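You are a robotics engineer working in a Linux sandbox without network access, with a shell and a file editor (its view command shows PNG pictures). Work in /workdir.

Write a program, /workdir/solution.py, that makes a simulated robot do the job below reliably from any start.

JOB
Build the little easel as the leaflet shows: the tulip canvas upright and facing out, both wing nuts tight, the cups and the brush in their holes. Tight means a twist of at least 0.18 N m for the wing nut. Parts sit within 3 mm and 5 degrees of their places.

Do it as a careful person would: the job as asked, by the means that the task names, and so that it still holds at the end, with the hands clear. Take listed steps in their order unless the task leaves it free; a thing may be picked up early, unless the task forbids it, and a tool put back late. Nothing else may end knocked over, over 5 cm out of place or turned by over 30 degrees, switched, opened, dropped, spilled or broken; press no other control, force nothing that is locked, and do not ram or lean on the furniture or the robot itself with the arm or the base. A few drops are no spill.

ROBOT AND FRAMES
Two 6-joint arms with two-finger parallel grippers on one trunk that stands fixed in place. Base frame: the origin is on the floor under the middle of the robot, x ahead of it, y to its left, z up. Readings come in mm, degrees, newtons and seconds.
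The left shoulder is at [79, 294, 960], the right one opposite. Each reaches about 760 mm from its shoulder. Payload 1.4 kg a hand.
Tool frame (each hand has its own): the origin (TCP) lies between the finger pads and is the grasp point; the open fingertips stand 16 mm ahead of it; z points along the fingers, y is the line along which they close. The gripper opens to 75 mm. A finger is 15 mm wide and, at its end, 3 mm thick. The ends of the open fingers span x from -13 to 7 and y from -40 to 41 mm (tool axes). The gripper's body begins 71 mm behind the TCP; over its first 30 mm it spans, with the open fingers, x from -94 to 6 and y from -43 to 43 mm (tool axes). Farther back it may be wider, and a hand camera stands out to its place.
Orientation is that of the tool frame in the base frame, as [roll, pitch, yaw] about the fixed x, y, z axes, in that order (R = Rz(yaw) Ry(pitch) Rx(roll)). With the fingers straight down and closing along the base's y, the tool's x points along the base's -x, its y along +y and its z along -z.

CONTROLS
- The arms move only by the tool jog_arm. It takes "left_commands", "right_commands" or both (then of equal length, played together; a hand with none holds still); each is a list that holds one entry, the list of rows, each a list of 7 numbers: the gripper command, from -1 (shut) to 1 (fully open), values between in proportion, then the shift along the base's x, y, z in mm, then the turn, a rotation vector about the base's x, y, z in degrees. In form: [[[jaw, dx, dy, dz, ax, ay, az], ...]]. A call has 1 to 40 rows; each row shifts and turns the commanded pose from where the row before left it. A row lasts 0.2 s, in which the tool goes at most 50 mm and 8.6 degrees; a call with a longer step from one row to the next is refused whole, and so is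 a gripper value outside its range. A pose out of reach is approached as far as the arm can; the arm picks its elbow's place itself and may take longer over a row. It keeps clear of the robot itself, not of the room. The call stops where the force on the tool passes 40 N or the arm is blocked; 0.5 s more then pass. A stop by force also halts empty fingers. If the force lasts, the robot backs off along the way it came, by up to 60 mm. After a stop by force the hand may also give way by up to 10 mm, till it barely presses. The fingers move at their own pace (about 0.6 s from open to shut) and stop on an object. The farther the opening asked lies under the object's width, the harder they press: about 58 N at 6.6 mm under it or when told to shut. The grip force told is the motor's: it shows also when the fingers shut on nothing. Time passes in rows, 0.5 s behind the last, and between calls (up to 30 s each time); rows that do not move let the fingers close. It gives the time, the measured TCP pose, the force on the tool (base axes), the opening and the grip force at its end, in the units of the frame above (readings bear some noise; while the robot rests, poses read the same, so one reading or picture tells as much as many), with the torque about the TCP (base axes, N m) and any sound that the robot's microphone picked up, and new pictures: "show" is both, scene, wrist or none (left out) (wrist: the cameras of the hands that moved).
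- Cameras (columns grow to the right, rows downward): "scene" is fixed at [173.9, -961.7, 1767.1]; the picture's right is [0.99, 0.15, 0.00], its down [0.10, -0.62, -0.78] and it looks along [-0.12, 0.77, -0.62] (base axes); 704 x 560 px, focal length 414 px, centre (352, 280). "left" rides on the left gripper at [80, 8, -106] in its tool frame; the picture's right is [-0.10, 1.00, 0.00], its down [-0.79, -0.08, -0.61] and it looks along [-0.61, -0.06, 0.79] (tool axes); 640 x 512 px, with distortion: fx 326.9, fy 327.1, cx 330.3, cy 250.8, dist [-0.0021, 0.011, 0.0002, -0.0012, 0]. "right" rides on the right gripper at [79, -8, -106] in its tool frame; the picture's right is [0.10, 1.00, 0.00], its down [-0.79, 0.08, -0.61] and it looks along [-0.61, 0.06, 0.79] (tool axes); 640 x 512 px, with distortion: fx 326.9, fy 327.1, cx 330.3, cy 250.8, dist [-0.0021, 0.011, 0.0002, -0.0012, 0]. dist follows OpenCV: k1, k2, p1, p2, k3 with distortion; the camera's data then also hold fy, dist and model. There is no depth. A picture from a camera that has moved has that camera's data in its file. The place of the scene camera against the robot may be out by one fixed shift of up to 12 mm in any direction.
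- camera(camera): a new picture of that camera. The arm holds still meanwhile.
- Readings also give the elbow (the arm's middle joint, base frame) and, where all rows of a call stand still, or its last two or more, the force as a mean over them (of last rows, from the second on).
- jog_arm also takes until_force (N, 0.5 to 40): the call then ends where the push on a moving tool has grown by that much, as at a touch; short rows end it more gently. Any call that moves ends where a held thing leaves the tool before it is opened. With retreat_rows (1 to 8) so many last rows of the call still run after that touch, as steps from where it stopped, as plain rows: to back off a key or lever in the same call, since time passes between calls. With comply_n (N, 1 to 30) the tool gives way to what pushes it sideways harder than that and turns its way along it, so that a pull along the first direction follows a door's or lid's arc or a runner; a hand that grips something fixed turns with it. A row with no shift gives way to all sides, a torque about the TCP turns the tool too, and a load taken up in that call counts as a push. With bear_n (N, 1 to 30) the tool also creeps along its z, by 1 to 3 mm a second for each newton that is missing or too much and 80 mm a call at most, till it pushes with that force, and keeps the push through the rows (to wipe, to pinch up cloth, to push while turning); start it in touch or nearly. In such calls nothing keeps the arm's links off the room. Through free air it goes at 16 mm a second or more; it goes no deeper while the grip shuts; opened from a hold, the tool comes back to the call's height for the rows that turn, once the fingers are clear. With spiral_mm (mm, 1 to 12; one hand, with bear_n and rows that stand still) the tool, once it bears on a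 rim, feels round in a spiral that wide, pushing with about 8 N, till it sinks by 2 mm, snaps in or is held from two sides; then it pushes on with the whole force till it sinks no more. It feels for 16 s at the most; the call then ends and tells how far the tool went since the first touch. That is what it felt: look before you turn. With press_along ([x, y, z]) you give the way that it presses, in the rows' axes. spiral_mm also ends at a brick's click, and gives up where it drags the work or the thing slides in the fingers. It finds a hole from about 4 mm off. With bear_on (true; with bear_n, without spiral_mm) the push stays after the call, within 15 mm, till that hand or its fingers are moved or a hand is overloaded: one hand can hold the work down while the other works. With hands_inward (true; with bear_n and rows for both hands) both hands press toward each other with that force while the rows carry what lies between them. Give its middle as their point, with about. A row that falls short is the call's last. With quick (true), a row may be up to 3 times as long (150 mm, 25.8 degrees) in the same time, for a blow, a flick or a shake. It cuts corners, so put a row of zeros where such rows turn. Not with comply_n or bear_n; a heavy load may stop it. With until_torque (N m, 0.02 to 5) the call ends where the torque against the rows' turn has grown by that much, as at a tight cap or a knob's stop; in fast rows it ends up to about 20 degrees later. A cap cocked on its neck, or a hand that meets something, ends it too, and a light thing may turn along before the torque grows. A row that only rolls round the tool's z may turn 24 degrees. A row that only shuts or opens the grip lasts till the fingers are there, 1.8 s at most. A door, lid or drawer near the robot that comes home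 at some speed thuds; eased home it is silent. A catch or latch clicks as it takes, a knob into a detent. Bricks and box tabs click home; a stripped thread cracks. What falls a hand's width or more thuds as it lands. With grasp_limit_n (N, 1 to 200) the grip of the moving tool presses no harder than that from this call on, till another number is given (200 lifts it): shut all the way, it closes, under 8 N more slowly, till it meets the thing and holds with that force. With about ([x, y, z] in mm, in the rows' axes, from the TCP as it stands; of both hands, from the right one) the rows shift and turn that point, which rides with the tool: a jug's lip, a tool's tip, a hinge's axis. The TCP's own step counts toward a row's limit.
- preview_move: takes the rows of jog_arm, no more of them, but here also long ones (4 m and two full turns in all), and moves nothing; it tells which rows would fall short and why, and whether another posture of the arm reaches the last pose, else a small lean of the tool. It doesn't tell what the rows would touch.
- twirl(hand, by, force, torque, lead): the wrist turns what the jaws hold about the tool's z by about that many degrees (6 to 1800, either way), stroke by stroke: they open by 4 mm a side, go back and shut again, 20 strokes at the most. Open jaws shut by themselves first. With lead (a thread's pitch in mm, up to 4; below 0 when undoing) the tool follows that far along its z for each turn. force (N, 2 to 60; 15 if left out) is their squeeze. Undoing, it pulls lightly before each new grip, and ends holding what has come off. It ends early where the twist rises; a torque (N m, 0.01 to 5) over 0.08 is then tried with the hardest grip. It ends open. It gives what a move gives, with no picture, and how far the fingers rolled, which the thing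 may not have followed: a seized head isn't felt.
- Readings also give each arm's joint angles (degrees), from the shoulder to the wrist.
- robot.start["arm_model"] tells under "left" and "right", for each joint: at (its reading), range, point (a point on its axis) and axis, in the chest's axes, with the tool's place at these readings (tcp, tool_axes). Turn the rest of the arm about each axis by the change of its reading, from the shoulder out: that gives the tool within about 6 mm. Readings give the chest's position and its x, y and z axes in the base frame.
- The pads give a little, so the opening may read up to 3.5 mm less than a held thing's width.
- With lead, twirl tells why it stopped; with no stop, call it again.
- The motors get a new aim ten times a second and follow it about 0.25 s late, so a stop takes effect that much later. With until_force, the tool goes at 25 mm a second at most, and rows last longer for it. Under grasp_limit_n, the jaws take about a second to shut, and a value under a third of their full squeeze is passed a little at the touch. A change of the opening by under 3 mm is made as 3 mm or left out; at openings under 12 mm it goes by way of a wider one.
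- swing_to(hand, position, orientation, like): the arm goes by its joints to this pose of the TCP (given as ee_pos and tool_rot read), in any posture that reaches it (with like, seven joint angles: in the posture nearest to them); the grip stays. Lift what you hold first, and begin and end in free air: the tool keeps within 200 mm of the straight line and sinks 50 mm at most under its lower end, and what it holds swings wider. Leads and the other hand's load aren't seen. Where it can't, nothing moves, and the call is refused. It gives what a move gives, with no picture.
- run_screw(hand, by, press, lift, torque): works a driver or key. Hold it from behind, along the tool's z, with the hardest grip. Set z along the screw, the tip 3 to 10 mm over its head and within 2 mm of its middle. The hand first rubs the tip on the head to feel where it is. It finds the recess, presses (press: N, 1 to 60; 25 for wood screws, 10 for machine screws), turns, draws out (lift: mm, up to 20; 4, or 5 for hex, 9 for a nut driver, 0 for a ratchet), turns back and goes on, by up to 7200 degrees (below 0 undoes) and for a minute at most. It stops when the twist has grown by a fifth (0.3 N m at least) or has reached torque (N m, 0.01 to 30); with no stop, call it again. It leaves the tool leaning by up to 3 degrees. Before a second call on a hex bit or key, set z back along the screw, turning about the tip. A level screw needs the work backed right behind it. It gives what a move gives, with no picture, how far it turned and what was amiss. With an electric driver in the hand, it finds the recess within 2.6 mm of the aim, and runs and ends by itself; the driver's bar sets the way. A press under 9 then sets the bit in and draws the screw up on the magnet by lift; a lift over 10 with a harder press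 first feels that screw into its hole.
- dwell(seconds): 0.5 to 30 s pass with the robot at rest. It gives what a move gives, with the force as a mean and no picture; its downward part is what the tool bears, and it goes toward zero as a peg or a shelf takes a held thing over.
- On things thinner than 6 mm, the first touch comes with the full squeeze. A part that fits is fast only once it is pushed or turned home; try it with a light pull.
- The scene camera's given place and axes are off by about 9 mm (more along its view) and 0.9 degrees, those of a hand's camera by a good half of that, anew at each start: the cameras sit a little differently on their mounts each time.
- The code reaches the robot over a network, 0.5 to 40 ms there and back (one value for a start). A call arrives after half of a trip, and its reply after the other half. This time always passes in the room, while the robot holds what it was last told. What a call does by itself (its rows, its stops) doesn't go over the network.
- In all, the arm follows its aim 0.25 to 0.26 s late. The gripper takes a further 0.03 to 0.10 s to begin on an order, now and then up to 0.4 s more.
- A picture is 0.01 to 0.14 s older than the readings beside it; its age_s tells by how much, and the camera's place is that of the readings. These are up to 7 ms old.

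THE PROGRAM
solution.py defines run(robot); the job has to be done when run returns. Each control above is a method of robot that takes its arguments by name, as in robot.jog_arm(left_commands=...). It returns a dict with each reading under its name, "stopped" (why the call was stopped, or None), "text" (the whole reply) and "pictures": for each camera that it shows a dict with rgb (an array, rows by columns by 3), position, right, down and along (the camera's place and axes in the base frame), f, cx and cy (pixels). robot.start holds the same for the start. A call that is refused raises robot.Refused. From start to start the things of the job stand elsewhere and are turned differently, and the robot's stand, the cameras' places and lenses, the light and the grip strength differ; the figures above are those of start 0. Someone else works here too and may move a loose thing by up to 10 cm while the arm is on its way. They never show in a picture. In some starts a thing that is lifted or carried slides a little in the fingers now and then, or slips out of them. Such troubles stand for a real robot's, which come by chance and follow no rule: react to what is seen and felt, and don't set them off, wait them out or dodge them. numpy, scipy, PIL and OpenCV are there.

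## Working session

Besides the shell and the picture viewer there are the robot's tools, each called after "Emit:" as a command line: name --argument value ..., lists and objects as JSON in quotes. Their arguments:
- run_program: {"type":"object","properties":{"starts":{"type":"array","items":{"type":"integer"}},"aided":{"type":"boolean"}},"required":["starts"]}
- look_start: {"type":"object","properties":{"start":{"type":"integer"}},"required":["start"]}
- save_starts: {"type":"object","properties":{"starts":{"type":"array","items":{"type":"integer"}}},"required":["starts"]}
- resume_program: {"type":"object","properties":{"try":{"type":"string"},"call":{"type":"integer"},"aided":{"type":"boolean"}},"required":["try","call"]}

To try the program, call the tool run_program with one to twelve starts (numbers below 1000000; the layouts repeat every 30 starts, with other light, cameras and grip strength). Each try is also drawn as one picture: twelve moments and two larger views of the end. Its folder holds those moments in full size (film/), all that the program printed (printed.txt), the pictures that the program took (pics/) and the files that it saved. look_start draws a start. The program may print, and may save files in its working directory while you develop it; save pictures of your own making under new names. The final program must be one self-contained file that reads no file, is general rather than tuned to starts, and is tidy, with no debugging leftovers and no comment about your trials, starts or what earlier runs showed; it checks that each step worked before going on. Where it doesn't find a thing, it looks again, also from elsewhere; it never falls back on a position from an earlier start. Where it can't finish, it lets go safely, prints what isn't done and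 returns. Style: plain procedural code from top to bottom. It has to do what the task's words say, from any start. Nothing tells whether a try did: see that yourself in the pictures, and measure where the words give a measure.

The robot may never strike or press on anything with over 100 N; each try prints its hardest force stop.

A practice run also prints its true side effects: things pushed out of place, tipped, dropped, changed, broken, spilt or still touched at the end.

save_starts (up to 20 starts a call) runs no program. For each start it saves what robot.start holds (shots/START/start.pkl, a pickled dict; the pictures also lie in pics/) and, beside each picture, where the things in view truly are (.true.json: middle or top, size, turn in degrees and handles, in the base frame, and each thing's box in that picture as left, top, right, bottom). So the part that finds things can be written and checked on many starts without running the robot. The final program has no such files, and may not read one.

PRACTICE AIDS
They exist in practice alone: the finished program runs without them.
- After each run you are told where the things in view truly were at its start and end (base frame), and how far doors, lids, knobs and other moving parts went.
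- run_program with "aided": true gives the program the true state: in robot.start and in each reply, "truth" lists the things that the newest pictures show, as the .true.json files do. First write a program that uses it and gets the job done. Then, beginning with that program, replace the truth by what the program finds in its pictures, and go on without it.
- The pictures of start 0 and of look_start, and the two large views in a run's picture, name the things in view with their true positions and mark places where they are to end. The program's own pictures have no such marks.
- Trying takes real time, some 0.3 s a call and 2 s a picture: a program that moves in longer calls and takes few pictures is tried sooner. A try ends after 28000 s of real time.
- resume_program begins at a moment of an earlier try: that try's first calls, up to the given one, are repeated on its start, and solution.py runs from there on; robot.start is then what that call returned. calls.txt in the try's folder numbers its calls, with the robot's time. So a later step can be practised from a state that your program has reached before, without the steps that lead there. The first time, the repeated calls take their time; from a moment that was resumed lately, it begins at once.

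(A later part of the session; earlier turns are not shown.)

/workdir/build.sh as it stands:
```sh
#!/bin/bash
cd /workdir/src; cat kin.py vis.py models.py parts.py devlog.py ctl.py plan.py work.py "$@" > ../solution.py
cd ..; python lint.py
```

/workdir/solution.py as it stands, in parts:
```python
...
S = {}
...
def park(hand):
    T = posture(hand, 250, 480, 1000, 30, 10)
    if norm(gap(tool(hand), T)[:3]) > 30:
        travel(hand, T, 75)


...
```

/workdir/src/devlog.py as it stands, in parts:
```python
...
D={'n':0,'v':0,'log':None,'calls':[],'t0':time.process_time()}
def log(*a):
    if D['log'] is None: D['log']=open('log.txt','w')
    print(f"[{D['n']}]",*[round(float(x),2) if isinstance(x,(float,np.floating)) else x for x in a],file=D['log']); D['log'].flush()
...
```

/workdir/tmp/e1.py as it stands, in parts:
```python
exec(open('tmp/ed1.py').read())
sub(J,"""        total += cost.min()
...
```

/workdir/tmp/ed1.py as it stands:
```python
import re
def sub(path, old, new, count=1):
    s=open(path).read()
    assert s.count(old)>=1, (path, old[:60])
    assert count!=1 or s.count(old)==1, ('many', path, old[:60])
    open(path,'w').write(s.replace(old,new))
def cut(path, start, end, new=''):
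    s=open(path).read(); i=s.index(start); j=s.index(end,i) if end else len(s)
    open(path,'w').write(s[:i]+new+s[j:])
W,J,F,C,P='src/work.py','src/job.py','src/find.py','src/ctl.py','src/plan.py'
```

```bash
cd /workdir && cat src/job.py
```

```text
# ---------------------------------------------------------------- sliding the base to where all steps are within reach

RIM = np.array([(x, y, -18) for x in np.linspace(-120, 120, 25) for y in np.linspace(-75, 75, 16) if abs(x) == 120 or abs(y) == 75])


def base_room(poses, thing):
    """How near the base comes to the thing in each of the poses."""
    return room(apply(poses, RIM), np.full(len(RIM), 5.0), boxes_of(thing['model'], thing['pose']))


def room_to_stay(poses, stay):
    """How near the base comes, in each of the poses, to the things that stay where they are; -1 off the table."""
    free = np.min([base_room(poses, S['things'][name]) for name in stay], 0)
    return np.where(on_table(apply(poses, RIM * [0.85, 0.8, 1]), 0).all(1), free, -1)


def site_cost(site):
    """How awkward the steps are with the base at that site."""
    total = 0
    for step in STEPS[S['done']:]:
        things, kind = scene_at(site, step), step['kind']
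        cost = both_hands(place_costs, step, things)[0]
        if kind in STORED:
            poses = np.array([thing['pose'] for thing in S['things'].values() if thing['kind'] == kind])
            cost = np.minimum((both_hands(pick_costs, kind, poses, scenery(things))[0] + cost[:, None]).min((0, 2)).max(), cost.min() + 15)
        total += cost.min()
        if np.isinf(total):
            break
        if kind == 'peg':
            beside = [scene_at(site @ shift(x, y), step) for x, y in ((6, 0), (-6, 0), (0, 6), (0, -6))]
            total += 4 * sum(np.isinf(both_hands(pinch_costs, step, scene, 4)[0].min()) for scene in beside)
    return total


def fixtures():
    return [name for name, thing in S['things'].items() if thing['kind'] in HOLDERS + STORED]


def choose_site():
    """Settles on the pose for the base that best weighs easy steps against a long slide."""
    W, stay = S['things']['base']['pose'], fixtures()
    x, y, yaw = np.array(list(itertools.product(range(385, 440, 15), range(-220, 221, 20), range(-110, -69, 10)))).T
    sites = np.concatenate([[W], shift(x, y, W[2, 3]) @ rz(yaw)])
    cost = norm(gap(W, sites)[:, :2]) / 60 + np.abs(gap(W, sites)[:, 5]) / 40 + 3 * (np.arange(len(sites)) > 0)
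    cost += ((sites[:, 0, 3] - 410) / 25) ** 2 + (sites[:, 1, 3] / 150) ** 2 + (wrap(yaw_of(sites) + 90) / 20) ** 2
    cost[1:] += np.where(room_to_stay(sites[1:], stay) > 9, 0, np.inf)
    cost += 3 * np.sum([base_room(sites, thing) < 8 for thing in without('base', *stay).values()], 0)
    tried = {}
    while np.isfinite(cost.min()) and np.isfinite(list(tried.values())).sum() < 8 and len(tried) < 40:
        k = cost.argmin()
        tried[k], cost[k] = cost[k] + site_cost(sites[k]), np.inf
        cost += 1.5 * (norm(gap(sites[k], sites)) < 25)
    log('sites', *['%s %.0f: %.1f' % (sites[k][:2, 3].round(), yaw_of(sites[k]), tried[k]) for k in tried])
    if np.isinf(min(tried.values(), default=np.inf)):
        raise Trouble('there is no room to build the easel')
    S['site'] = sites[min(tried, key=tried.get)]
    return True


def slides(start, site, count=600):
    """Ways to slide the base to the site, each turning it mostly at one place, and their lengths."""
    chance, way = np.random.default_rng(0), gap(start, site)
    paths, lengths = [], []
    for k in range(count):
        turn = way[5] - 360 * np.sign(way[5]) * (abs(way[5]) > 120 and k % 2)
        via = way[:2] * chance.uniform() + chance.normal(0, 60, 2) * chance.uniform() * (k > 1)
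        first, second = np.sort(chance.uniform(-0.7, 1.7, 2).clip(0, 1))
        keys = np.array([(0, 0, 0), (*via, turn * first), (*via, turn * second), (*way[:2], turn)])
        gone = np.concatenate([[0], np.cumsum(norm(np.diff(keys, axis=0) * [1, 1, 2]) + 1e-6)])
        paths.append(nudged(start, np.column_stack([np.interp(np.linspace(0, gone[-1], 31), gone, key) for key in keys.T])))
        lengths.append(gone[-1])
    return np.array(paths), np.array(lengths)


def holds(path, things):
    """The moves, each with one grip, that take the base along the path; None if a stretch is out of reach."""
    cost, T = both_hands(pick_costs, 'base', path, scenery(things))
    cost, moves, first = cost + [grip['cost'] for grip in KINDS['base']['grips']], [], 0
    while first < len(path) - 1:
        worst = np.maximum.accumulate(cost[:, first:], 1)
        gain = np.arange(worst.shape[1])[:, None] * 6.0 / len(path) - worst - 50 * (np.arange(worst.shape[1]) == 0)[:, None]
        gain[:, -1] += 2
        side, count, grip = np.unravel_index(gain.argmax(), gain.shape)
        if count == 0:
            return None
        moves.append(dict(name='base', hand=list(SIDE)[side], grip=KINDS['base']['grips'][grip], T=T[side, first, grip], askew=0.0,
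                          path=path[first:first + count + 1], cost=2 + worst[side, count, grip]))
        first += count
    return moves


def plan_slide(stay):
    """The path for the base, the parts that lie in its way, and the first move along it."""
    W = S['things']['base']['pose']
    paths, lengths = slides(W, S['site'])
    poses, loose = paths.reshape(-1, 4, 4), list(without('base', *stay))
    free = room_to_stay(poses, stay).reshape(len(paths), -1)
    free = (free - np.minimum(free[:, :1] - 7, 0) * np.linspace(1, 0, free.shape[1])).min(1)
    near = np.array([base_room(poses, S['things'][name]).reshape(len(paths), -1) for name in loose])
    hit = (near < np.minimum(near[:, :, :1] - 2, 10)).any(2).T
    cost = np.where(free > 4, lengths / 100 + 20 / np.maximum(free, 1) + 3 * hit.sum(1), np.inf)
    plans = []
    for k in np.argsort(cost)[:40]:
        if np.isinf(cost[k]) or len(plans) > 3:
            break
        blockers = [name for name, touched in zip(loose, hit[k]) if touched]
        moves = holds(paths[k], without('base', *blockers))
        plans += [(cost[k] + sum(move['cost'] for move in moves), paths[k], blockers, moves)] if moves else []
    if not plans:
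        raise Trouble('the base cannot be slid to a place within reach')
    cost, path, blockers, moves = min(plans, key=lambda plan: plan[0])
    log('slide plan', cost, path[[0, 15, -1], :2, 3].ravel(), blockers, [(move['hand'], len(move['path']), round(move['cost'], 1)) for move in moves])
    return path, blockers, moves[0]


def slide(move):
    """Grips the wall between the cup holes and slides the base along the move's path."""
    hand = move['hand']
    grasp(move)
    held = S['held']
    poses = move['path'] @ inv(held['pose'])
    poses = frame(np.linspace(1, 0, len(poses))[:, None] * gap(poses[0], tool(hand))[:3]) @ poses
    drive(hand, poses[1:], 3.5 * unit(np.diff(poses[:, :3, 3], axis=0)), PAD[:3, 3], (12, 4))
    settle(hand, poses[-1], PAD[:3, 3], 3)
    relax(hand)
    pose = tool(hand) @ held['pose']
    log('slid', gap(move['path'][-1], pose))
    S['held'], S['things']['base'] = None, easel(shift(*pose[:2, 3], move['path'][0, 2, 3]) @ rz(yaw_of(pose)))
    set_grip(hand, wide('base'))
    retreat(hand)
    if not follow_base([look(hand)], 20):
        S['doubts'].add('base')


def carry_out(move):
    """Makes a planned move of a part from one place on the table to another."""
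    log('=== MOVE', move['name'], move['hand'], move['cost'], move['askew'], move['spot'][:2, 3] if 'spot' in move else move.get('way'))
    if np.isinf(move['cost']):
        raise Trouble('the ' + move['name'] + ' is out of reach')
    if 'way' in move:
        return drag(move)
    pick(move)
    put_down(move['hand'], move['spot'])
    if move['askew']:
        S['doubts'].add(move['name'])


def at_site():
    way = gap(S['things']['base']['pose'], S['site'])
    return norm(way[:2]) < 9 and abs(way[5]) < 4 and np.isfinite(site_cost(S['things']['base']['pose']))


def place_base():
    """Clears the way for the base and slides it on towards its site. True once it is there."""
    stay = fixtures()
    while not at_site():
        path, blockers, first = plan_slide(stay)
        if not blockers:
            slide(first)
            return False
        swept = [box for pose in path[::2] for box in boxes_of(BASE, pose)]
        swept += [(T, low - 8, high + 8) for T, low, high in swept]
        for name in blockers:
            move = plan_move(name, None, swept)
            if np.isfinite(move['cost']):
                carry_out(move)
                return False
        stay += blockers
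    return True


def tidy_up():
    """Moves one part that would be out of reach once the easel has grown. True if there is none."""
    for name, thing in without('base').items():
        kind = thing['kind']
        if kind not in HOLDERS + STORED:
            then = scene_at(S['site'], last_step(kind))
            now, later = (both_hands(pick_costs, kind, thing['pose'][None], scenery(dict(then, base=base)))[0] + own_costs(kind)
                          for base in (S['things']['base'], then['base']))
            behind = norm(apply(inv(S['site']) @ thing['pose'], thing['model']['points'])[:, :2] - [0, 150]).min() < 200
            if later.min() > now.min() + 2 or np.isinf(later.min()) and behind:
                move = plan_move(name, None)
                if np.isfinite(move['cost']):
                    carry_out(move)
                    return False
    return True


def learn_site():
    """Looks at the base from several sides, so that the arms are best known where they will work."""
    S['marks'].append(S['things']['base']['pose'])
    for hand in SIDE:
        park(OTHER[hand])
        study_base(hand, 3)
    S['site'] = S['things']['base']['pose']
    return True


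# ---------------------------------------------------------------- the job

def build(step):
    """Makes the next move for this step."""
    S['site'] = S['things']['base']['pose']
    names = [name for name, thing in S['things'].items() if thing['kind'] == step['kind']]
    move = min((plan_move(name, step) for name in names), key=lambda move: move['cost'])
    if 'goal' not in move or np.isinf(move['cost']):
        return carry_out(move)
    log('=== FIT', move['name'], move['hand'], move['cost'])
    pick(move)
    S['failed'].append(move)
    hands = bring(step, move['goal'])
    checkpoint(goal=move['goal'], hands=hands)
    S['held']['step'] = step
    insert(step, move['goal'], hands)
    S['failed'].pop()
    release(step, move['goal'])


def release(step, goal):
    """Lets go of the part in the easel, and notes it as still to be checked."""
    hand = S['held']['hand']
    seat = frame(step['out'] * height_of(step, goal) * (step['kind'] == 'peg')) @ goal
    relax(hand)
    held = let_go(hand)
    S['things'][held['name']] = dict(new_thing(held['kind'], S['things']['base']['pose'] @ seat), seat=seat, by=hand)
    S['unchecked'] = held['name']
    retreat(hand)


def check(step):
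    """Counts the step as done if its part is seen in its place; else the part has to be sought."""
    name = S['unchecked']
    there = step['kind'] == 'nut' or is_there(name, step)
    log_truth(name)
    if there and step['kind'] == 'peg' and not pinch_home(name, step):
        raise Trouble('the ' + name + ' would not go home')
    S['unchecked'] = None
    if not there:
        S['doubts'].add(name)
        raise Trouble('the ' + name + ' did not stay in its place')
    del S['things'][name]
    S.update(done=S['done'] + 1, failed=[])
    S['things']['base'] = easel(S['things']['base']['pose'])


def free_hands():
    """Puts down what a hand still holds and draws both hands back from the work."""
    held = S['held']
    if held and 'step' in held:
        hand, step = held['hand'], held.pop('step')
        S['goal'][hand], W = tool(hand), S['things']['base']['pose']
        goal = min(step['goal'] @ KINDS[held['kind']]['same'], key=lambda goal: norm(gap(W @ goal, tool(hand) @ held['pose'])[3:]))
        glide(hand, frame(W[:3, :3] @ step['out'] * max(step['lead'] + 12 - height_of(step, goal), 0)) @ tool(hand), 4)
        if held['kind'] == 'peg' and height_of(step, goal) < step['lead'] + 2:
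            release(step, goal)
    if S['held'] and held['kind'] == 'base':
        S['things']['base'] = easel(tool(held['hand']) @ let_go(held['hand'])['pose'])
        S['doubts'].add('base')
    elif S['held']:
        park(OTHER[held['hand']])
        put_down(held['hand'], held['source'])
    for hand in SIDE:
        if tool(hand)[2, 3] < TABLE + 230:
            S['lag'][hand] = np.zeros(6)
            retreat(hand, 30)
    S['upset'] = False


def has_strayed():
    """True if the easel has been pushed far from its site, or to where a step can't be done."""
    W = S['things']['base']['pose']
    away = norm(gap(S['marks'][-1], W) * [1, 1, 0, 0, 0, 2])
    return away > 35 or away > 2 and np.isinf(site_cost(W))


PREPARATIONS = (choose_site, place_base, learn_site, tidy_up)


def work_on():
    """Does the one thing that is due next."""
    if S['upset']:
        free_hands()
    elif S['doubts']:
        hunt(min(S['doubts']))
    elif S['unchecked']:
        check(STEPS[S['done']])
    elif S['prepared'] < len(PREPARATIONS):
        S['prepared'] += PREPARATIONS[S['prepared']]()
    elif has_strayed():
        S['prepared'] = 0
    else:
        build(STEPS[S['done']])


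def finish_step():
    """Works till one more step is done, and sorts out whatever goes wrong on the way."""
    done, troubles = S['done'], []
    while S['done'] == done:
        try:
            checkpoint()
            work_on()
            troubles.append(None)
        except Trouble as trouble:
            log('TROUBLE', trouble)
            S['upset'] = True
            troubles.append(trouble)
        if len(troubles) > 70 or sum(map(bool, troubles)) > 9:
            raise next(filter(None, troubles[::-1]), Trouble('the parts keep getting in each other\'s way'))


def run(robot):
    begin(robot)
    try:
        survey()
        while S['done'] < len(STEPS):
            finish_step()
        print('The easel is built.')
    except Trouble as trouble:
        print('Stopped because', trouble, '- still to be fitted:', ', '.join(step['kind'] for step in STEPS[S['done']:]))
        with contextlib.suppress(Trouble):
            free_hands()
    for hand in SIDE:
        with contextlib.suppress(Trouble):
            park(hand)
```

```bash
cd /workdir && cat src/find.py; cat tmp/sim5.out
```

```text
# ---------------------------------------------------------------- finding things

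CELL = 2.0
GRID = np.stack(np.meshgrid(np.arange(100, 860, CELL), np.arange(-820, 840, CELL), [TABLE], indexing='ij'), -1)[:, :, 0]
COARSE = cv2.resize(GRID, None, fx=1 / 5, fy=1 / 5)
# Each colour's log(red / green) and log(blue / green), less the table's, and how far each may stray from that.
TINTS = {'table': ((0, -0.05), (0.12, 0.3)), 'wood': ((0.4, -0.14), (0.17, 0.25)), 'dark': ((0.6, -0.12), (0.22, 0.3)),
         'brass': ((0.37, -0.7), (0.3, 0.45)), 'blue': ((-0.22, 0.6), (0.3, 0.35)), 'paper': ((0.25, 0.15), (0.2, 0.3)),
         'steel': ((0.3, 0.08), (0.17, 0.2)), 'red': ((1.0, -0.1), (0.55, 0.45))}


def likeness(view, *colours):
    """How much each pixel is of each of these colours."""
    level = np.log(cv2.GaussianBlur(np.float32(view['rgb']), (0, 0), 0.7) + 3)
    tint = level[..., ::2] - level[..., 1:2]
    green = tint[::3, ::3][(tint[::3, ::3] < [-0.02, -0.2]).all(-1) & (view['blocked'][::3, ::3] == 0)]
    tint -= np.median(green, 0) if len(green) > 300 else np.float32([-0.12, -0.41])
    away = [(tint - np.float32(TINTS[colour][0])) / np.float32(TINTS[colour][1]) for colour in colours]
    return np.dstack([np.clip(1.5 - np.hypot(part[..., 0], part[..., 1]), 0, 1) for part in away])


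def pixels(view, points, mask=None):
    """Where the points lie in the view, and how finely it shows a level face there; with a mask, zero on it and outside."""
    P = apply(inv(view['pose']), points)
    uv, shown = project(view, P), P[..., 2] > 40
    if mask is not None:
        shown &= (uv > 2).all(-1) & (uv < np.array(mask.shape[::-1]) - 3).all(-1) & (sample(mask, uv) == 0)
    return uv, shown * (view['pose'][2, 3] - points[..., 2]) * 300 ** 2 / norm(P) ** 3


def covered(view):
    """The pixels that the hand and the known things take up."""
    mask = view['blocked']
    for thing in S['things'].values():
        mask = cover(view, thing['model'], inv(view['pose']) @ thing['pose'], 2, mask)
    return mask


def from_above(views, colour, levels):
    """A map of the table: 1 where something of that colour stands between the levels, -1 where it is bare, 0 if unknown."""
    total, weights = 0, 0.02
    for view in views:
        layers = np.dstack([likeness(view, colour, 'table'), np.float32(covered(view) == 0)])
        coarse = np.float32([np.dstack(pixels(view, COARSE + level * UP)) for level in levels])
        maps = [cv2.resize(rough, GRID.shape[1::-1]) for rough in coarse]
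        found = np.array([cv2.remap(layers, np.ascontiguousarray(fine[..., :2]), None, cv2.INTER_LINEAR) for fine in maps])
        weight = maps[0][..., 2] * (found[..., 2].min(0) > 0.99)
        total, weights = total + weight * (found[..., 0].min(0) - found[..., 1].max(0)), weights + weight
    return total / weights


def find_table(views):
    """Notes the low and the high corner of the green table top."""
    green = cv2.blur(from_above(views, 'wood', [0]), (5, 5)) < -0.3
    labels = cv2.connectedComponents(cv2.morphologyEx(green.astype(np.uint8), cv2.MORPH_OPEN, np.ones((7, 7))))[1]
    sizes = np.bincount(labels.ravel()) * (np.arange(labels.max() + 1) > 0)
    S['table'] = np.percentile(GRID[sizes[labels] > sizes.max() / 10][:, :2], [0.2, 99.8], axis=0)


def on_table(points, margin):
    return ((points[..., :2] > S['table'][0] + margin) & (points[..., :2] < S['table'][1] - margin)).all(-1)


def footprint(model, pose, border):
    """A filter that answers to the model's outline from above, with bare table round it."""
    bodies = [apply(pose, body['corners']) for body in model['solids']]
    bodies = [corners[:, 1::-1] / CELL for corners in bodies if corners[:, 2].min() < 15]
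    half = int(np.abs(np.vstack(bodies)).max()) + border + 2
    inside = np.zeros((2 * half + 1,) * 2, np.uint8)
    for corners in bodies:
        cv2.fillConvexPoly(inside, cv2.convexHull(np.round((corners + half) * 8).astype(np.int32)), 1, shift=3)
    outside = cv2.dilate(inside, np.ones((2 * border + 1,) * 2)) - inside
    return np.float32(inside / inside.sum() - outside / outside.sum())


def centred(model, rest):
    """The resting pose, shifted so that the middle of what lies on the table is at the origin."""
    corners = apply(rest, np.vstack([body['corners'] for body in model['solids']]))
    low = corners[corners[:, 2] < 15]
    return frame(-(low.min(0) + low.max(0)) / 2 * [1, 1, 0]) @ rest


def guesses(views, kind, rest, count):
    """The likeliest places of a thing of that kind, by its colour and its outline from above, each with its score."""
    model = KINDS[kind].get('sign', KINDS[kind]['model'])
    rest, seen = centred(model, rest), from_above(views, KINDS[kind]['colour'], KINDS[kind]['levels'])
    best, yaws = np.zeros(seen.shape, np.float32), np.zeros(seen.shape)
    for yaw in range(0, 360, 5 if np.ptp(bounds(model)) > 60 else 15):
        score = cv2.filter2D(seen, -1, footprint(model, rz(yaw) @ rest, 3))
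        yaws[score > best], best = yaw, np.maximum(score, best)
    best *= on_table(GRID, 10)
    for _ in range(count):
        cell = np.unravel_index(best.argmax(), best.shape)
        yield best[cell], [frame(GRID[cell]) @ rz(yaws[cell] + flip) @ rest for flip in (0, 180)]
        best[norm(GRID - GRID[cell]) < 20] = 0


def judge(views, name, reach):
    """Refines a thing's place in the views. Gives the share of its edges that they bear out."""
    thing = S['things'][name]
    results = [sight(view, name, reach, max(reach, 4)) for view in views]
    weights = np.array([r['count'] / norm(r['C'][:3, 3]) for r in results]) ** 2 + 1e-9
    trust = weights * np.array([r['support'] for r in results]) ** 6 + 1e-15
    thing['pose'] = nudged(thing['pose'], np.average([gap(thing['pose'], r['pose'])[[0, 1, 5]] for r in results], 0, trust))
    return np.average([r['support'] for r in results], 0, weights)


def locate(views, name, hints=()):
    """Searches the views for a thing, among all that is not known yet, and notes it if found. Gives the places that look like it."""
    kind, masks, found = name.split()[0], [covered(view) for view in views], []
    points = KINDS[kind]['model']['points']
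    for score, poses in [(0.6, [pose]) for pose in hints] + list(guesses(views, kind, KINDS[kind]['rest'], 5)):
        shown = [np.sqrt(pixels(view, apply(poses[0], points), mask)[1].clip(0)).sum() for view, mask in zip(views, masks)]
        best = [views[k] for k in np.argsort(shown)[-3:]]
        for pose in poses * int(score > 0.42):
            S['things'][name] = easel(pose) if kind == 'base' else new_thing(kind, pose)
            judge(best, name, np.clip(np.ptp(points, axis=0).max() / 12, 5, 30))
            support = judge(best, name, 2) * on_table(S['things'][name]['pose'][:3, 3], 0)
            thing = S['things'].pop(name)
            inside = room(apply(thing['pose'], fill(thing['model'], 8)[:, None, :3]), np.zeros(1), scenery(S['things'])) < 0
            if inside.mean() < 0.25 or any(pose is hint for hint in hints):
                found.append((support + score / 3, support, score, thing))
    log('locate', name, *[np.array(f[1:3]) for f in sorted(found, key=lambda f: -f[0])[:4]])
    found.sort(key=lambda f: -f[0])
    S['things'].update([(name, thing) for total, support, score, thing in found if support > 0.5 and total > 0.85][:1])
    return [apply(thing['pose'], points.mean(0)) for total, support, score, thing in found if score > 0.62]


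def learn_from_base(views):
    """Finds the base while the arms' errors are still unknown, and learns them from where each view shows it."""
    def fits(pose, reach):
        return [fit(view, BASE, best_shift(view, BASE, inv(view['pose']) @ pose, reach), [30, 30, 30, 8, 8, 8],
                    widths=(8, 6, 4, 2.5, 1.5, 1, 0.8)) for view in views]

    poses = [pose for score, pair in guesses(views, 'base', KINDS['base']['rest'], 2) for pose in pair]
    pose, results = max(((pose, fits(pose, 45)) for pose in poses), key=lambda p: sum(r['support'] ** 4 * r['count'] for r in p[1]))
    S['marks'] = [pose]
    for _ in range(3):
        good = [(view, r) for view, r in zip(views, results) if r['support'] > 0.75 and r['count'] > 100]
        log('base', S['marks'][0][:2, 3], yaw_of(S['marks'][0]), [(r['count'], round(r['support'], 2)) for r in results if r['count']])
        if not good:
            raise Trouble('the base was not found')
        S['sights'] = []
        for view, result in good:
            note_sight(view, result, 0)
        calibrate()
        for view in views:
            view['pose'] = camera_pose(view['hand'], view['q'])
        results = fits(S['marks'][0], 8)
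    S['things']['base'] = easel(S['marks'][0])


SPOTS = GRID[30::8, ::8].reshape(-1, 3) + 8 * UP


def look_round(wanted, nearest):
    """Takes a view, from that distance or farther, of as much as it can of the spots of the table that are wanted."""
    chance, options = np.random.default_rng(int(wanted.sum() * 1000)), []
    for hand in SIDE:
        for point, distance in zip(chance.choice(SPOTS, 6, p=wanted / wanted.sum()), nearest + np.array([0, 0, 60, 60, 120, 180])):
            for T in lookouts(hand, point, distance, scenery(S['things']))[:5]:
                view = dict(S['blank'][hand], pose=T @ S['mount'][hand])
                options.append((wanted @ np.minimum(pixels(view, SPOTS, covered(view))[1], (240 / nearest) ** 2), hand, T))
    for gain, hand, T in sorted(options, key=lambda option: -option[0])[:5]:
        with contextlib.suppress(Trouble):
            park(OTHER[hand])
            travel(hand, T, 75)
            return [look(hand)]
    return []


def hunt(name, views=()):
    """Looks for a thing till it is found: round where it was, wherever else it could lie, and closely at what is like it."""
    if name == 'base':
        for hand in SIDE:
            park(hand)
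        top = bounds(S['things'][name]['model'])[:, 1, 2].max()
        S['keep_off'] = [(inv(S['things'][name]['pose']), np.array([-225, -180, -30]), np.array([225, 180, top]))]
    lost = S['things'].pop(name, None)
    hints = [lost['pose']] if lost else []
    views, wanted = list(views), on_table(SPOTS, 15) * np.clip(8 - SPOTS[:, 0] / 100, 1e-3, 1)
    for pose in hints:
        wanted *= 0.01 + np.exp(-(norm(SPOTS - pose[:3, 3]) / 90) ** 2)
    fresh, visited = views, [np.zeros(3)]
    for attempt in range(14):
        suspects = [spot for spot in locate(views, name, hints) if norm(spot - visited).min() > 25] if fresh else []
        if name in S['things']:
            S['things'][name]['hunted'] = True
            S['doubts'].discard(name)
            S['keep_off'] = []
            return views
        for view in fresh:
            wanted *= np.exp(-2.5 * pixels(view, SPOTS, covered(view))[1].clip(0, 1))
        if suspects and 2 * len(visited) < attempt + 3:
            visited.append(suspects[0])
            fresh = look_round(np.exp(-norm(SPOTS - suspects[0]) / 15), 170)
        else:
            fresh = look_round(wanted, 220)
        views = views + fresh
    S['things'].update({name: lost} if lost else {})
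    raise Trouble('the ' + name + ' was not found')


def turn_tulips_front(views):
    """Gives the canvas the pose, of the two that its outline allows, that has the red of the tulips on its front."""
    thing, red = S['things']['canvas'], {-1: [0.0], 1: [0.0]}
    for view in views:
        side = int(np.sign(apply(inv(thing['pose']), view['pose'][:3, 3])[1]))
        face = np.stack(np.meshgrid(np.arange(-60, 60, 2), [6 * side], np.arange(35, 80, 2)), -1).reshape(-1, 3)
        uv, weight = pixels(view, apply(thing['pose'], face), view['blocked'])
        red[side] += [sample(likeness(view, 'red')[..., 0], uv[weight > 0]).mean() - 0.02] if (weight > 0).mean() > 0.7 else []
    log('tulips', red)
    if sum(red[1]) > sum(red[-1]):
        thing['pose'] = thing['pose'] @ rz(180)


SURVEY = [(250, 440, 990, -70, 0), (400, 370, 1020, 5, 25), (300, 330, 1000, 0, 0), (300, 200, 990, -90, 0),
          (330, 110, 1000, -80, 22), (400, 110, 1020, -15, 25), (310, 100, 990, -20, 0)]
SOUGHT = ['leaflet', 'ledge', 'rack', 'clamp', 'upright 1', 'upright 2', 'crossbar', 'stand',
          'cup 1', 'cup 2', 'peg 1', 'peg 2', 'nut 1', 'nut 2']


def add_contents(name, views):
    """Adds the parts that a holder holds."""
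    things = S['things']
    if name == 'stand':
        things['stand']['model'] = STAND
        things['canvas'] = new_thing('canvas', things['stand']['pose'] @ shift(z=5))
        turn_tulips_front(views)
    if name == 'rack':
        for part, seat in (('brush', (0, 0, 4)), ('washer 1', (0, -55, 16)), ('washer 2', (0, -100, 16))):
            things[part] = new_thing(part.split()[0], things['rack']['pose'] @ shift(*seat))


def survey():
    """Learns the arms' errors and finds all that is on the table."""
    views = []
    park('right')
    for hand in SIDE:
        park(hand)
        find_camera(hand)
        for place in SURVEY:
            travel(hand, posture(hand, *place))
            views.append(look(hand))
        park(hand)
    find_table(views)
    learn_from_base(views)
    find_table(views)
    for name in SOUGHT:
        locate(views, name)
        if name in S['things']:
            add_contents(name, views)
    for name in SOUGHT:
        if name not in S['things']:
            views = hunt(name, views)
            add_contents(name, views)
    log('things', {name: np.round([*thing['pose'][:2, 3], yaw_of(thing['pose'])]).tolist() for name, thing in S['things'].items()}, S['table'])
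```

```bash
cd /workdir && cat src/vis.py
```

```text
def solid(points):
    """A convex body: its corners and its bounding planes."""
    points = np.asarray(points, float)
    hull = ConvexHull(points)
    return {'corners': points[hull.vertices], 'planes': np.unique(hull.equations.round(4), axis=0)}


def outline(corners, closed=True):
    corners = np.asarray(corners, float)
    count = len(corners) if closed else len(corners) - 1
    return {'lines': [(corners[i], corners[(i + 1) % len(corners)]) for i in range(count)]}


def window(x0, x1, y0, y1, z):
    return outline([(x0, y0, z), (x1, y0, z), (x1, y1, z), (x0, y1, z)])


def block(x0, x1, y0, y1, z0, z1):
    posts = [(np.array([x, y, z0], float), np.array([x, y, z1], float)) for x in (x0, x1) for y in (y0, y1)]
    return {'solids': [solid([p for post in posts for p in post])],
            'lines': window(x0, x1, y0, y1, z0)['lines'] + window(x0, x1, y0, y1, z1)['lines'] + posts}


def prism(corners, offset):
    """A flat convex outline pulled out by offset."""
    near, far = np.asarray(corners, float), np.asarray(corners, float) + offset
    return {'solids': [solid(np.vstack([near, far]))], 'lines': outline(near)['lines'] + outline(far)['lines']}


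def circle(centre, axis, radius, count):
    u = unit(np.cross(axis, [0.6, 0.8, 0] if abs(axis[2]) > 0.5 else [0, 0, 1]))
    v = np.cross(unit(axis), u)
    a = np.arange(count)[:, None] * 2 * np.pi / count
    return np.asarray(centre, float) + radius * (np.cos(a) * u + np.sin(a) * v), np.cos(a) * v - np.sin(a) * u


def ring(centre, radius, axis=(0, 0, 1)):
    return {'rings': [(centre, axis, radius)]}


def rod(a, b, radius, ends=(0, 1)):
    a, b = np.asarray(a, float), np.asarray(b, float)
    axis = unit(b - a)
    return {'solids': [solid(np.vstack([circle(c, axis, radius, 14)[0] for c in (a, b)]))],
            'rings': [((a, b)[i], axis, radius) for i in ends], 'rods': [(a, b, radius)]}


def shape(step, *pieces):
    """Joins pieces into a model and samples its edges every step mm."""
    model = {key: [x for piece in pieces for x in piece.get(key, [])] for key in ('solids', 'lines', 'rings', 'rods')}
    points, tangents, ids = [], [], []
    for a, b in model['lines']:
        length = np.linalg.norm(b - a)
        margin = min(1.5, 0.3 * length)
        t = np.linspace(margin, length - margin, int(np.clip(length / step, 4, 30)))[:, None]
        points.append(a + t * unit(b - a))
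        tangents.append(unit(b - a) + 0 * t)
    for centre, axis, radius in model['rings']:
        p, t = circle(centre, axis, radius, int(np.clip(6.3 * radius / step, 16, 48)))
        points.append(p)
        tangents.append(t)
    model['ids'] = np.concatenate([np.full(len(p), i) for i, p in enumerate(points)])
    model.update(points=np.vstack(points), tangents=np.vstack(tangents), step=step)
    return model


def joined(*members):
    """One model made of (model, pose) pairs."""
    return {'points': np.vstack([apply(T, model['points']) for model, T in members]),
            'tangents': np.vstack([model['tangents'] @ T[:3, :3].T for model, T in members]),
            'ids': np.concatenate([model['ids'] + 100 * k for k, (model, T) in enumerate(members)]), 'step': 2,
            'solids': [solid(apply(T, body['corners'])) for model, T in members for body in model['solids']],
            'rods': [(apply(T, a), apply(T, b), radius) for model, T in members for a, b, radius in model['rods']]}


def hidden(points, eye, solids, margin):
    """Which points a solid (grown by margin) hides from the eye; all in the solids' frame."""
    out = np.zeros(len(points), bool)
    for body in solids:
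        n, d = body['planes'][:, :3], body['planes'][:, 3] - margin
        rate = n @ (points - eye).T + 1e-9
        t = -(n @ eye + d)[:, None] / rate
        out |= np.maximum(np.where(rate < 0, t, 0).max(0), 0) < np.minimum(np.where(rate > 0, t, 1).min(0), 1)
    return out


def project(view, P):
    x, y = P[..., 0] / np.maximum(P[..., 2], 1), P[..., 1] / np.maximum(P[..., 2], 1)
    k1, k2, p1, p2, k3 = view['dist']
    r2 = np.minimum(x * x + y * y, 3)
    g = 1 + r2 * (k1 + r2 * (k2 + r2 * k3))
    return np.stack([view['cx'] + view['fx'] * (x * g + 2 * p1 * x * y + p2 * (r2 + 2 * x * x)),
                     view['cy'] + view['fy'] * (y * g + 2 * p2 * x * y + p1 * (r2 + 2 * y * y))], -1)


def sample(image, uv):
    flat = uv.reshape(-1, 2).astype(np.float32)
    size = len(flat)
    flat = np.vstack([flat, np.zeros((-size % 1000, 2), np.float32)]).reshape(-1, 1000, 2)
    out = cv2.remap(image, flat, None, cv2.INTER_LINEAR, borderMode=cv2.BORDER_REPLICATE)
    return out.reshape(-1, *image.shape[2:])[:size].reshape(*uv.shape[:-1], *image.shape[2:])


def make_view(picture):
    rgb = np.asarray(picture['rgb'])
    light = (cv2.GaussianBlur(np.float32(rgb), (0, 0), 0.7) / 255) ** GAMMA
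    level = cv2.GaussianBlur(light.mean(2), (0, 0), 2.5)[..., None] + 0.16 ** GAMMA
    gx = cv2.Scharr(light, -1, 1, 0) / 32 / level / GAMMA
    gy = cv2.Scharr(light, -1, 0, 1) / 32 / level / GAMMA
    return {'rgb': rgb, 'gx': gx, 'gy': gy, 'fx': picture['f'], 'fy': picture.get('fy', picture['f']),
            'cx': picture['cx'], 'cy': picture['cy'], 'dist': picture.get('dist', np.zeros(5)),
            'blocked': np.zeros(rgb.shape[:2], np.uint8)}


def contour(view, model, C, others=()):
    """The model's visible edge points and tangents (model frame) for its pose C in the camera's frame."""
    eye = inv(C)[:3, 3]
    points, tangents, ids = [model['points']], [model['tangents']], [model['ids']]
    for k, (a, b, radius) in enumerate(model['rods']):
        axis, length = unit(b - a), np.linalg.norm(b - a)
        away = (eye - a) - axis * ((eye - a) @ axis)
        c = min(radius / (np.linalg.norm(away) + 1e-9), 1)
        t = np.linspace(1, length - 1, int(np.clip(length / model['step'], 5, 30)))[:, None]
        for sign in (-1, 1):
            points.append(a + t * axis + radius * (c * unit(away) + sign * np.sqrt(1 - c * c) * np.cross(axis, unit(away))))
            tangents.append(axis + 0 * t)
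            ids.append(np.full(len(t), 1000 + 2 * k + (sign > 0)))
    points, tangents, ids = np.vstack(points), np.vstack(tangents), np.concatenate(ids)
    P = apply(C, points)
    uv = project(view, P)
    height, width = view['blocked'].shape
    keep = (P[:, 2] > 20) & (uv > 4).all(1) & (uv < [width - 5, height - 5]).all(1)
    keep &= np.linalg.norm(np.cross(tangents, unit(points - eye)), axis=1) > 0.2
    keep[keep] = ~hidden(points[keep], eye, model['solids'], -0.15)
    for other, D in others:
        back = inv(D)
        keep[keep] = ~hidden(apply(back, P[keep]), back[:3, 3], other['solids'], other.get('margin', -0.15))
    keep[keep] = view['blocked'][uv[keep, 1].astype(int), uv[keep, 0].astype(int)] == 0
    return points[keep], tangents[keep], ids[keep]


def image_edges(view, C, points, tangents):
    uv = project(view, apply(C, points))
    along = unit(project(view, apply(C, points + 0.2 * tangents)) - uv)
    return uv, np.stack([-along[:, 1], along[:, 0]], 1)


def strength(view, uv, normal):
    gx, gy = sample(view['gx'], uv), sample(view['gy'], uv)
    nx, ny = np.float32(normal[..., :1]), np.float32(normal[..., 1:])
    return [np.sqrt(np.einsum('...k,...k', part, part) / 3) for part in (gx * nx + gy * ny, gy * nx - gx * ny)]


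def find_edges(view, uv, normal, reach):
    """For each point the offsets (px) and weights of the picture's edges along its normal."""
    s = np.arange(-reach - 1, reach + 1.01, 1.0)
    across, along = strength(view, uv[:, None] + s[:, None] * normal[:, None], normal[:, None])
    a, b, c = across[:, :-2], across[:, 1:-1], across[:, 2:]
    peak = (b > a) & (b >= c) & (b > 1.5 * along[:, 1:-1])
    offsets = s[1:-1] + np.clip(0.5 * (a - c) / np.minimum(a - 2 * b + c, -1e-9), -0.5, 0.5)
    return offsets, peak * np.clip((b - 0.012) / 0.07, 0, 1)


def slope(view, C, points, normal):
    """How the points' offsets along their normals change with a shift (mm) and turn (deg) in the model's frame."""
    P = apply(C, points)
    gx, gy = view['fx'] * normal[:, 0] / P[:, 2], view['fy'] * normal[:, 1] / P[:, 2]
    g = np.stack([gx, gy, -(gx * P[:, 0] + gy * P[:, 1]) / P[:, 2]], 1) @ C[:3, :3]
    return np.hstack([g, np.radians(np.cross(points, g))])


def best_shift(view, model, C, reach, others=()):
    """Moves the model across the picture by up to reach px to where its edges find most support."""
    points, tangents, _ = contour(view, model, C, others)
    if len(points) < 8:
        return C
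    pick = slice(None, None, max(1, len(points) // 150))
    uv, normal = image_edges(view, C, points[pick], tangents[pick])
    s = np.arange(-reach, reach + 0.1, 1.5)
    shifts = np.stack(np.meshgrid(s, s), -1).reshape(-1, 2)
    across, along = strength(view, uv + shifts[:, None], normal)
    score = np.clip(across - along, 0, 0.1).mean(1) * (1 - 0.15 * (shifts ** 2).sum(1) / reach ** 2)
    du, dv = shifts[score.argmax()]
    middle = apply(C, points.mean(0))
    goal = middle + np.array([du / view['fx'], dv / view['fy'], 0]) * middle[2]
    axis = np.cross(unit(middle), unit(goal))
    return frame(R=rot(np.degrees(axis))) @ C


def fit(view, model, C, spread, others=(), widths=(4, 2.5, 1.5, 1, 0.8), prior=None):
    """Fits the model's pose in the camera's frame to the picture's edges; spread is the prior's (mm, deg)."""
    prior = C if prior is None else prior
    hold = np.diag(1 / np.square(spread)) if np.ndim(spread) == 1 else spread
    result = {'C': C, 'support': 0.0, 'count': 0, 'info': np.zeros((6, 6))}
    for width in widths:
        points, tangents, ids = contour(view, model, C, others)
        if len(points) < 8:
            return result
        uv, normal = image_edges(view, C, points, tangents)
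        offsets, weights = find_edges(view, uv, normal, int(2.5 * width + 1))
        J = slope(view, C, points, normal)
        away = untwist(inv(prior) @ C)
        x = np.zeros(6)
        for _ in range(4):
            w = weights * np.exp(-0.5 * ((offsets - (J @ x)[:, None]) / width) ** 2)
            total = w.sum(1)
            goal = (w * offsets).sum(1) / (total + 1e-9)
            trust = total / (total + 0.3)
            info = (J * trust[:, None]).T @ J / 2.0
            x = np.linalg.solve(info + hold, J.T @ (trust * goal) / 2.0 - hold @ away)
        C = C @ twist(x)
    near = (np.minimum(2 * weights, 1) * (np.abs(offsets - (J @ x)[:, None]) < 1.3)).max(1)
    return {'C': C, 'support': near.mean(), 'count': len(points), 'info': info,
            'ids': ids, 'miss': goal - J @ x, 'trust': trust, 'J': J, 'points': points}


def cover(view, model, C, grow=0, mask=None):
    """The picture's pixels that the model's bodies cover."""
    mask = np.zeros(view['blocked'].shape, np.uint8) if mask is None else mask
    own = np.zeros_like(mask)
    for body in model['solids']:
        P = apply(C, body['corners'])
        if P[:, 2].min() > 5:
            uv = np.clip(project(view, P), -2000, 2500)
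            cv2.fillConvexPoly(own, cv2.convexHull(np.round(uv * 4).astype(np.int32)), 1, shift=2)
    if grow:
        kernel = cv2.getStructuringElement(cv2.MORPH_ELLIPSE, (2 * abs(grow) + 1,) * 2)
        own = cv2.dilate(own, kernel) if grow > 0 else cv2.erode(own, kernel)
    return mask | own


def fit_views(items, C, spread, widths=(3, 2, 1.5, 1, 0.8)):
    """Fits one pose to several (view, model) pairs."""
    prior, hold = C, np.diag(1 / np.square(spread))
    for width in widths:
        results = [fit(view, model, C, spread, widths=(width,)) for view, model in items]
        info = sum(r['info'] for r in results)
        pull = sum((r['info'] + hold) @ untwist(inv(C) @ r['C']) for r in results)
        C = C @ twist(np.linalg.solve(info + hold, pull - hold @ untwist(inv(prior) @ C)))
    return C, np.mean([r['support'] for r in results])


def find_mount(hand, views):
    """Where the hand's camera truly sits, from the fingers' outline at several openings."""
    C = inv(mount(hand))
    across, deep = np.arange(-11, 11.1, 1.0), np.arange(-21, 21.1, 1.5)
    shifts = np.stack(np.meshgrid(across, across, deep), -1).reshape(-1, 3)
    items = [(view, finger_edges(hand, view['opening'])) for view in views]
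    score = 0
    for view, model in items:
        points, tangents = model['points'][::4], model['tangents'][::4]
        normal = image_edges(view, C, points, tangents)[1]
        a, b = strength(view, project(view, apply(C, points) + shifts[:, None]), normal)
        score = score + np.clip(a - b, 0, 0.15).mean(1)
    C, support = fit_views(items, frame(shifts[score.argmax()]) @ C, [3, 3, 3, 0.5, 0.5, 0.5])
    return inv(C), support
```

```bash
cd /workdir && sleep 60; cat tmp/sim5.out; cat tmp/sim_5.txt | tail -30; cat sim.py | head -120
```

```text
5 (([392., 217.]), -70) mv(clamp l 6) mv(peg 1 l 9) mv(peg 2 l 9) slide uprL1 mv(upright 2 l 16 DRAG[61. 51.]) uprL1 pegL5 pinch3/inf pegL4 pinchinf/3 mv(ledge r 8) ledL4 canL2 claL2 mv(crossbar r 6) croL2 wasL3 wasL4 nutL3 nutL3 cupR2 cupL3 bruR1 43s
5 (array([392., 217.]), -70) mv(clamp l 6) mv(peg 1 l 9) mv(peg 2 l 9) slide uprL1 mv(upright 2 l 16 DRAG[61. 51.]) uprL1 pegL5 pinch3/inf pegL4 pinchinf/3 mv(ledge r 8) ledL4 canL2 claL2 mv(crossbar r 6) croL2 wasL3 wasL4 nutL3 nutL3 cupR2 cupL3 bruR1 43s
# offline planning test: python sim.py 0,1,2 [v]
exec(open('/workdir/fake.py').read())
def layout(k):
    now={'time':0}
    for h in SIDE:
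        P=posture(h,250,480,1000,30,10); now.update({h+'_ee_pos':P[:3,3],h+'_tool_rot':Rotation.from_matrix(P[:3,:3]).as_euler('xyz',degrees=True),h+'_opening':75,h+'_gripper_force':0})
    begin(Fake(now)); S['things'],S['table']=pickle.load(open(f'layouts/{k}.pk','rb'))
    v=pickle.load(open('tmp/cal_35.pk','rb'))[2][-1]
    for h in SIDE: S['blank'][h]=dict({k:v[k] for k in ('fx','fy','cx','cy','dist')},hand=h); S['blank'][h]['blocked']=np.zeros((512,640),np.uint8); S['blank'][h]['blocked']=cover(S['blank'][h],gripper(75),inv(S['mount'][h]),3)
def follow_base(*a): return True
def is_there(*a): return True
def see_fitted(view,name,step):
    t=S['things'][name]; t['looks']=t.get('looks',0)+1
    return frame(step['out']*(14 if t['looks']==1 else 0))@step['goal'],S['things']['base']['pose']
def study_base(*a): pass
def hunt(name): S['doubts'].discard(name)
def insert(step,goal,hands): settle(hands[0],way_in(step,goal,step['lead'])); glide(hands[0],way_in(step,goal,{'washer':3,'peg':14}.get(step['kind'],0)))
def watch(*a): return []
OUT=[]
def log(*a):
    if VERB[0] and a[0] not in('  settle','gripped','lifted'): print(round(time.time()-t0),*[round(float(x),2) if isinstance(x,(float,np.floating)) else x for x in a],flush=True)
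    if a[0]=='=== MOVE': OUT.append('mv(%s %s %.0f%s)'%(a[1],a[2][0],a[3],' a%d'%a[4] if a[4] else ' DRAG%s'%a[5][:2].round() if a[5] is not None and len(a[5])==3 else ''))
    if a[0]=='=== FIT': OUT.append('%s%s%.0f'%(a[1][:3],a[2][0].upper(),a[3]))
    if a[0]=='TROUBLE':
        OUT.append('[%s]'%a[1])
        if sum(o[0]=='[' for o in OUT)>2: raise a[1]
    if a[0]=='pinch': OUT.append('pinch%.0f/%.0f'%tuple(a[1]))
    if a[0]=='slid': OUT.append('slide')
def plot(extra=()):
    im=np.full((400,700,3),255,np.uint8)
    def px(P): return np.int32(np.c_[350-P[:,1]/2,440-P[:,0]/2])
    for n,t in list(S['things'].items())+list(extra):
        for b in t['model']['solids'][:(1 if n=='leaflet' else 99)]: cv2.polylines(im,[cv2.convexHull(px(apply(t['pose'],b['corners'])))],True,(0,0,0) if n else (0,0,255),1)
        if n=='base':
            for c,a,r in BASE['rings']: cv2.circle(im,tuple(px(apply(t['pose'],[c]))[0].tolist()),int(r/2),(255,0,0),1)
        cv2.putText(im,n,tuple(px(t['pose'][None,:3,3])[0].tolist()),0,.35,(0,120,0))
    cv2.rectangle(im,(350-218,440-82),(350+218,400),(128,128,128),-1)
    for x in range(200,801,100): cv2.putText(im,str(x),(0,440-x//2),0,.3,(0,0,0))
    for y in range(-600,601,100): cv2.putText(im,str(y),(340-y//2,10),0,.3,(0,0,0))
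    return im
if __name__=='__main__':
  VERB[0]=len(sys.argv)>2
  for k in map(int,sys.argv[1].split(',')):
    layout(k); t0=time.time(); OUT.clear()
    try:
        while S['done']<len(STEPS):
            if any(t['kind']==STEPS[S['done']]['kind'] for t in S['things'].values()): finish_step()
            else: S['done']+=1; S['things']['base']=easel(S['things']['base']['pose']); OUT.append('-')
    except Trouble as e: pickle.dump({k:v for k,v in S.items()},open(f'tmp/fail{k}.pk','wb')); OUT.append('FAILED %s'%e)
    print(k,'site' in S and (S['site'][:2,3].round(),round(float(yaw_of(S['site'])))),' '.join(OUT),'%.0fs'%(time.time()-t0),flush=True)
```

```bash
cd /workdir && python - <<'E'
exec(open('tmp/ed1.py').read())
sub(J,"""        with contextlib.suppress(Trouble):
            park(hand)
""","""        with contextlib.suppress(Trouble):
            park(hand)
    log_end()
""")
open('src/devlog.py','a').write('''def log_end():
    log('END',S['done'],S['now']['time'],time.process_time()-D['t0']); print('calls',D['n'],'cpu',round(time.process_time()-D['t0']))
''')
E
./build.sh find.py job.py; tail -20 solution.py; df -h /workdir | tail -1; du -sh runs
```

```text
            troubles.append(trouble)
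        if len(troubles) > 70 or sum(map(bool, troubles)) > 9:
            raise next(filter(None, troubles[::-1]), Trouble('the parts keep getting in each other\'s way'))


def run(robot):
    begin(robot)
    try:
        survey()
        while S['done'] < len(STEPS):
            finish_step()
        print('The easel is built.')
    except Trouble as trouble:
        print('Stopped because', trouble, '- still to be fitted:', ', '.join(step['kind'] for step in STEPS[S['done']:]))
        with contextlib.suppress(Trouble):
            free_hands()
    for hand in SIDE:
        with contextlib.suppress(Trouble):
            park(hand)
    log_end()
/dev/vda        252G  3.6G   78G   5% /
2.1G	runs
```

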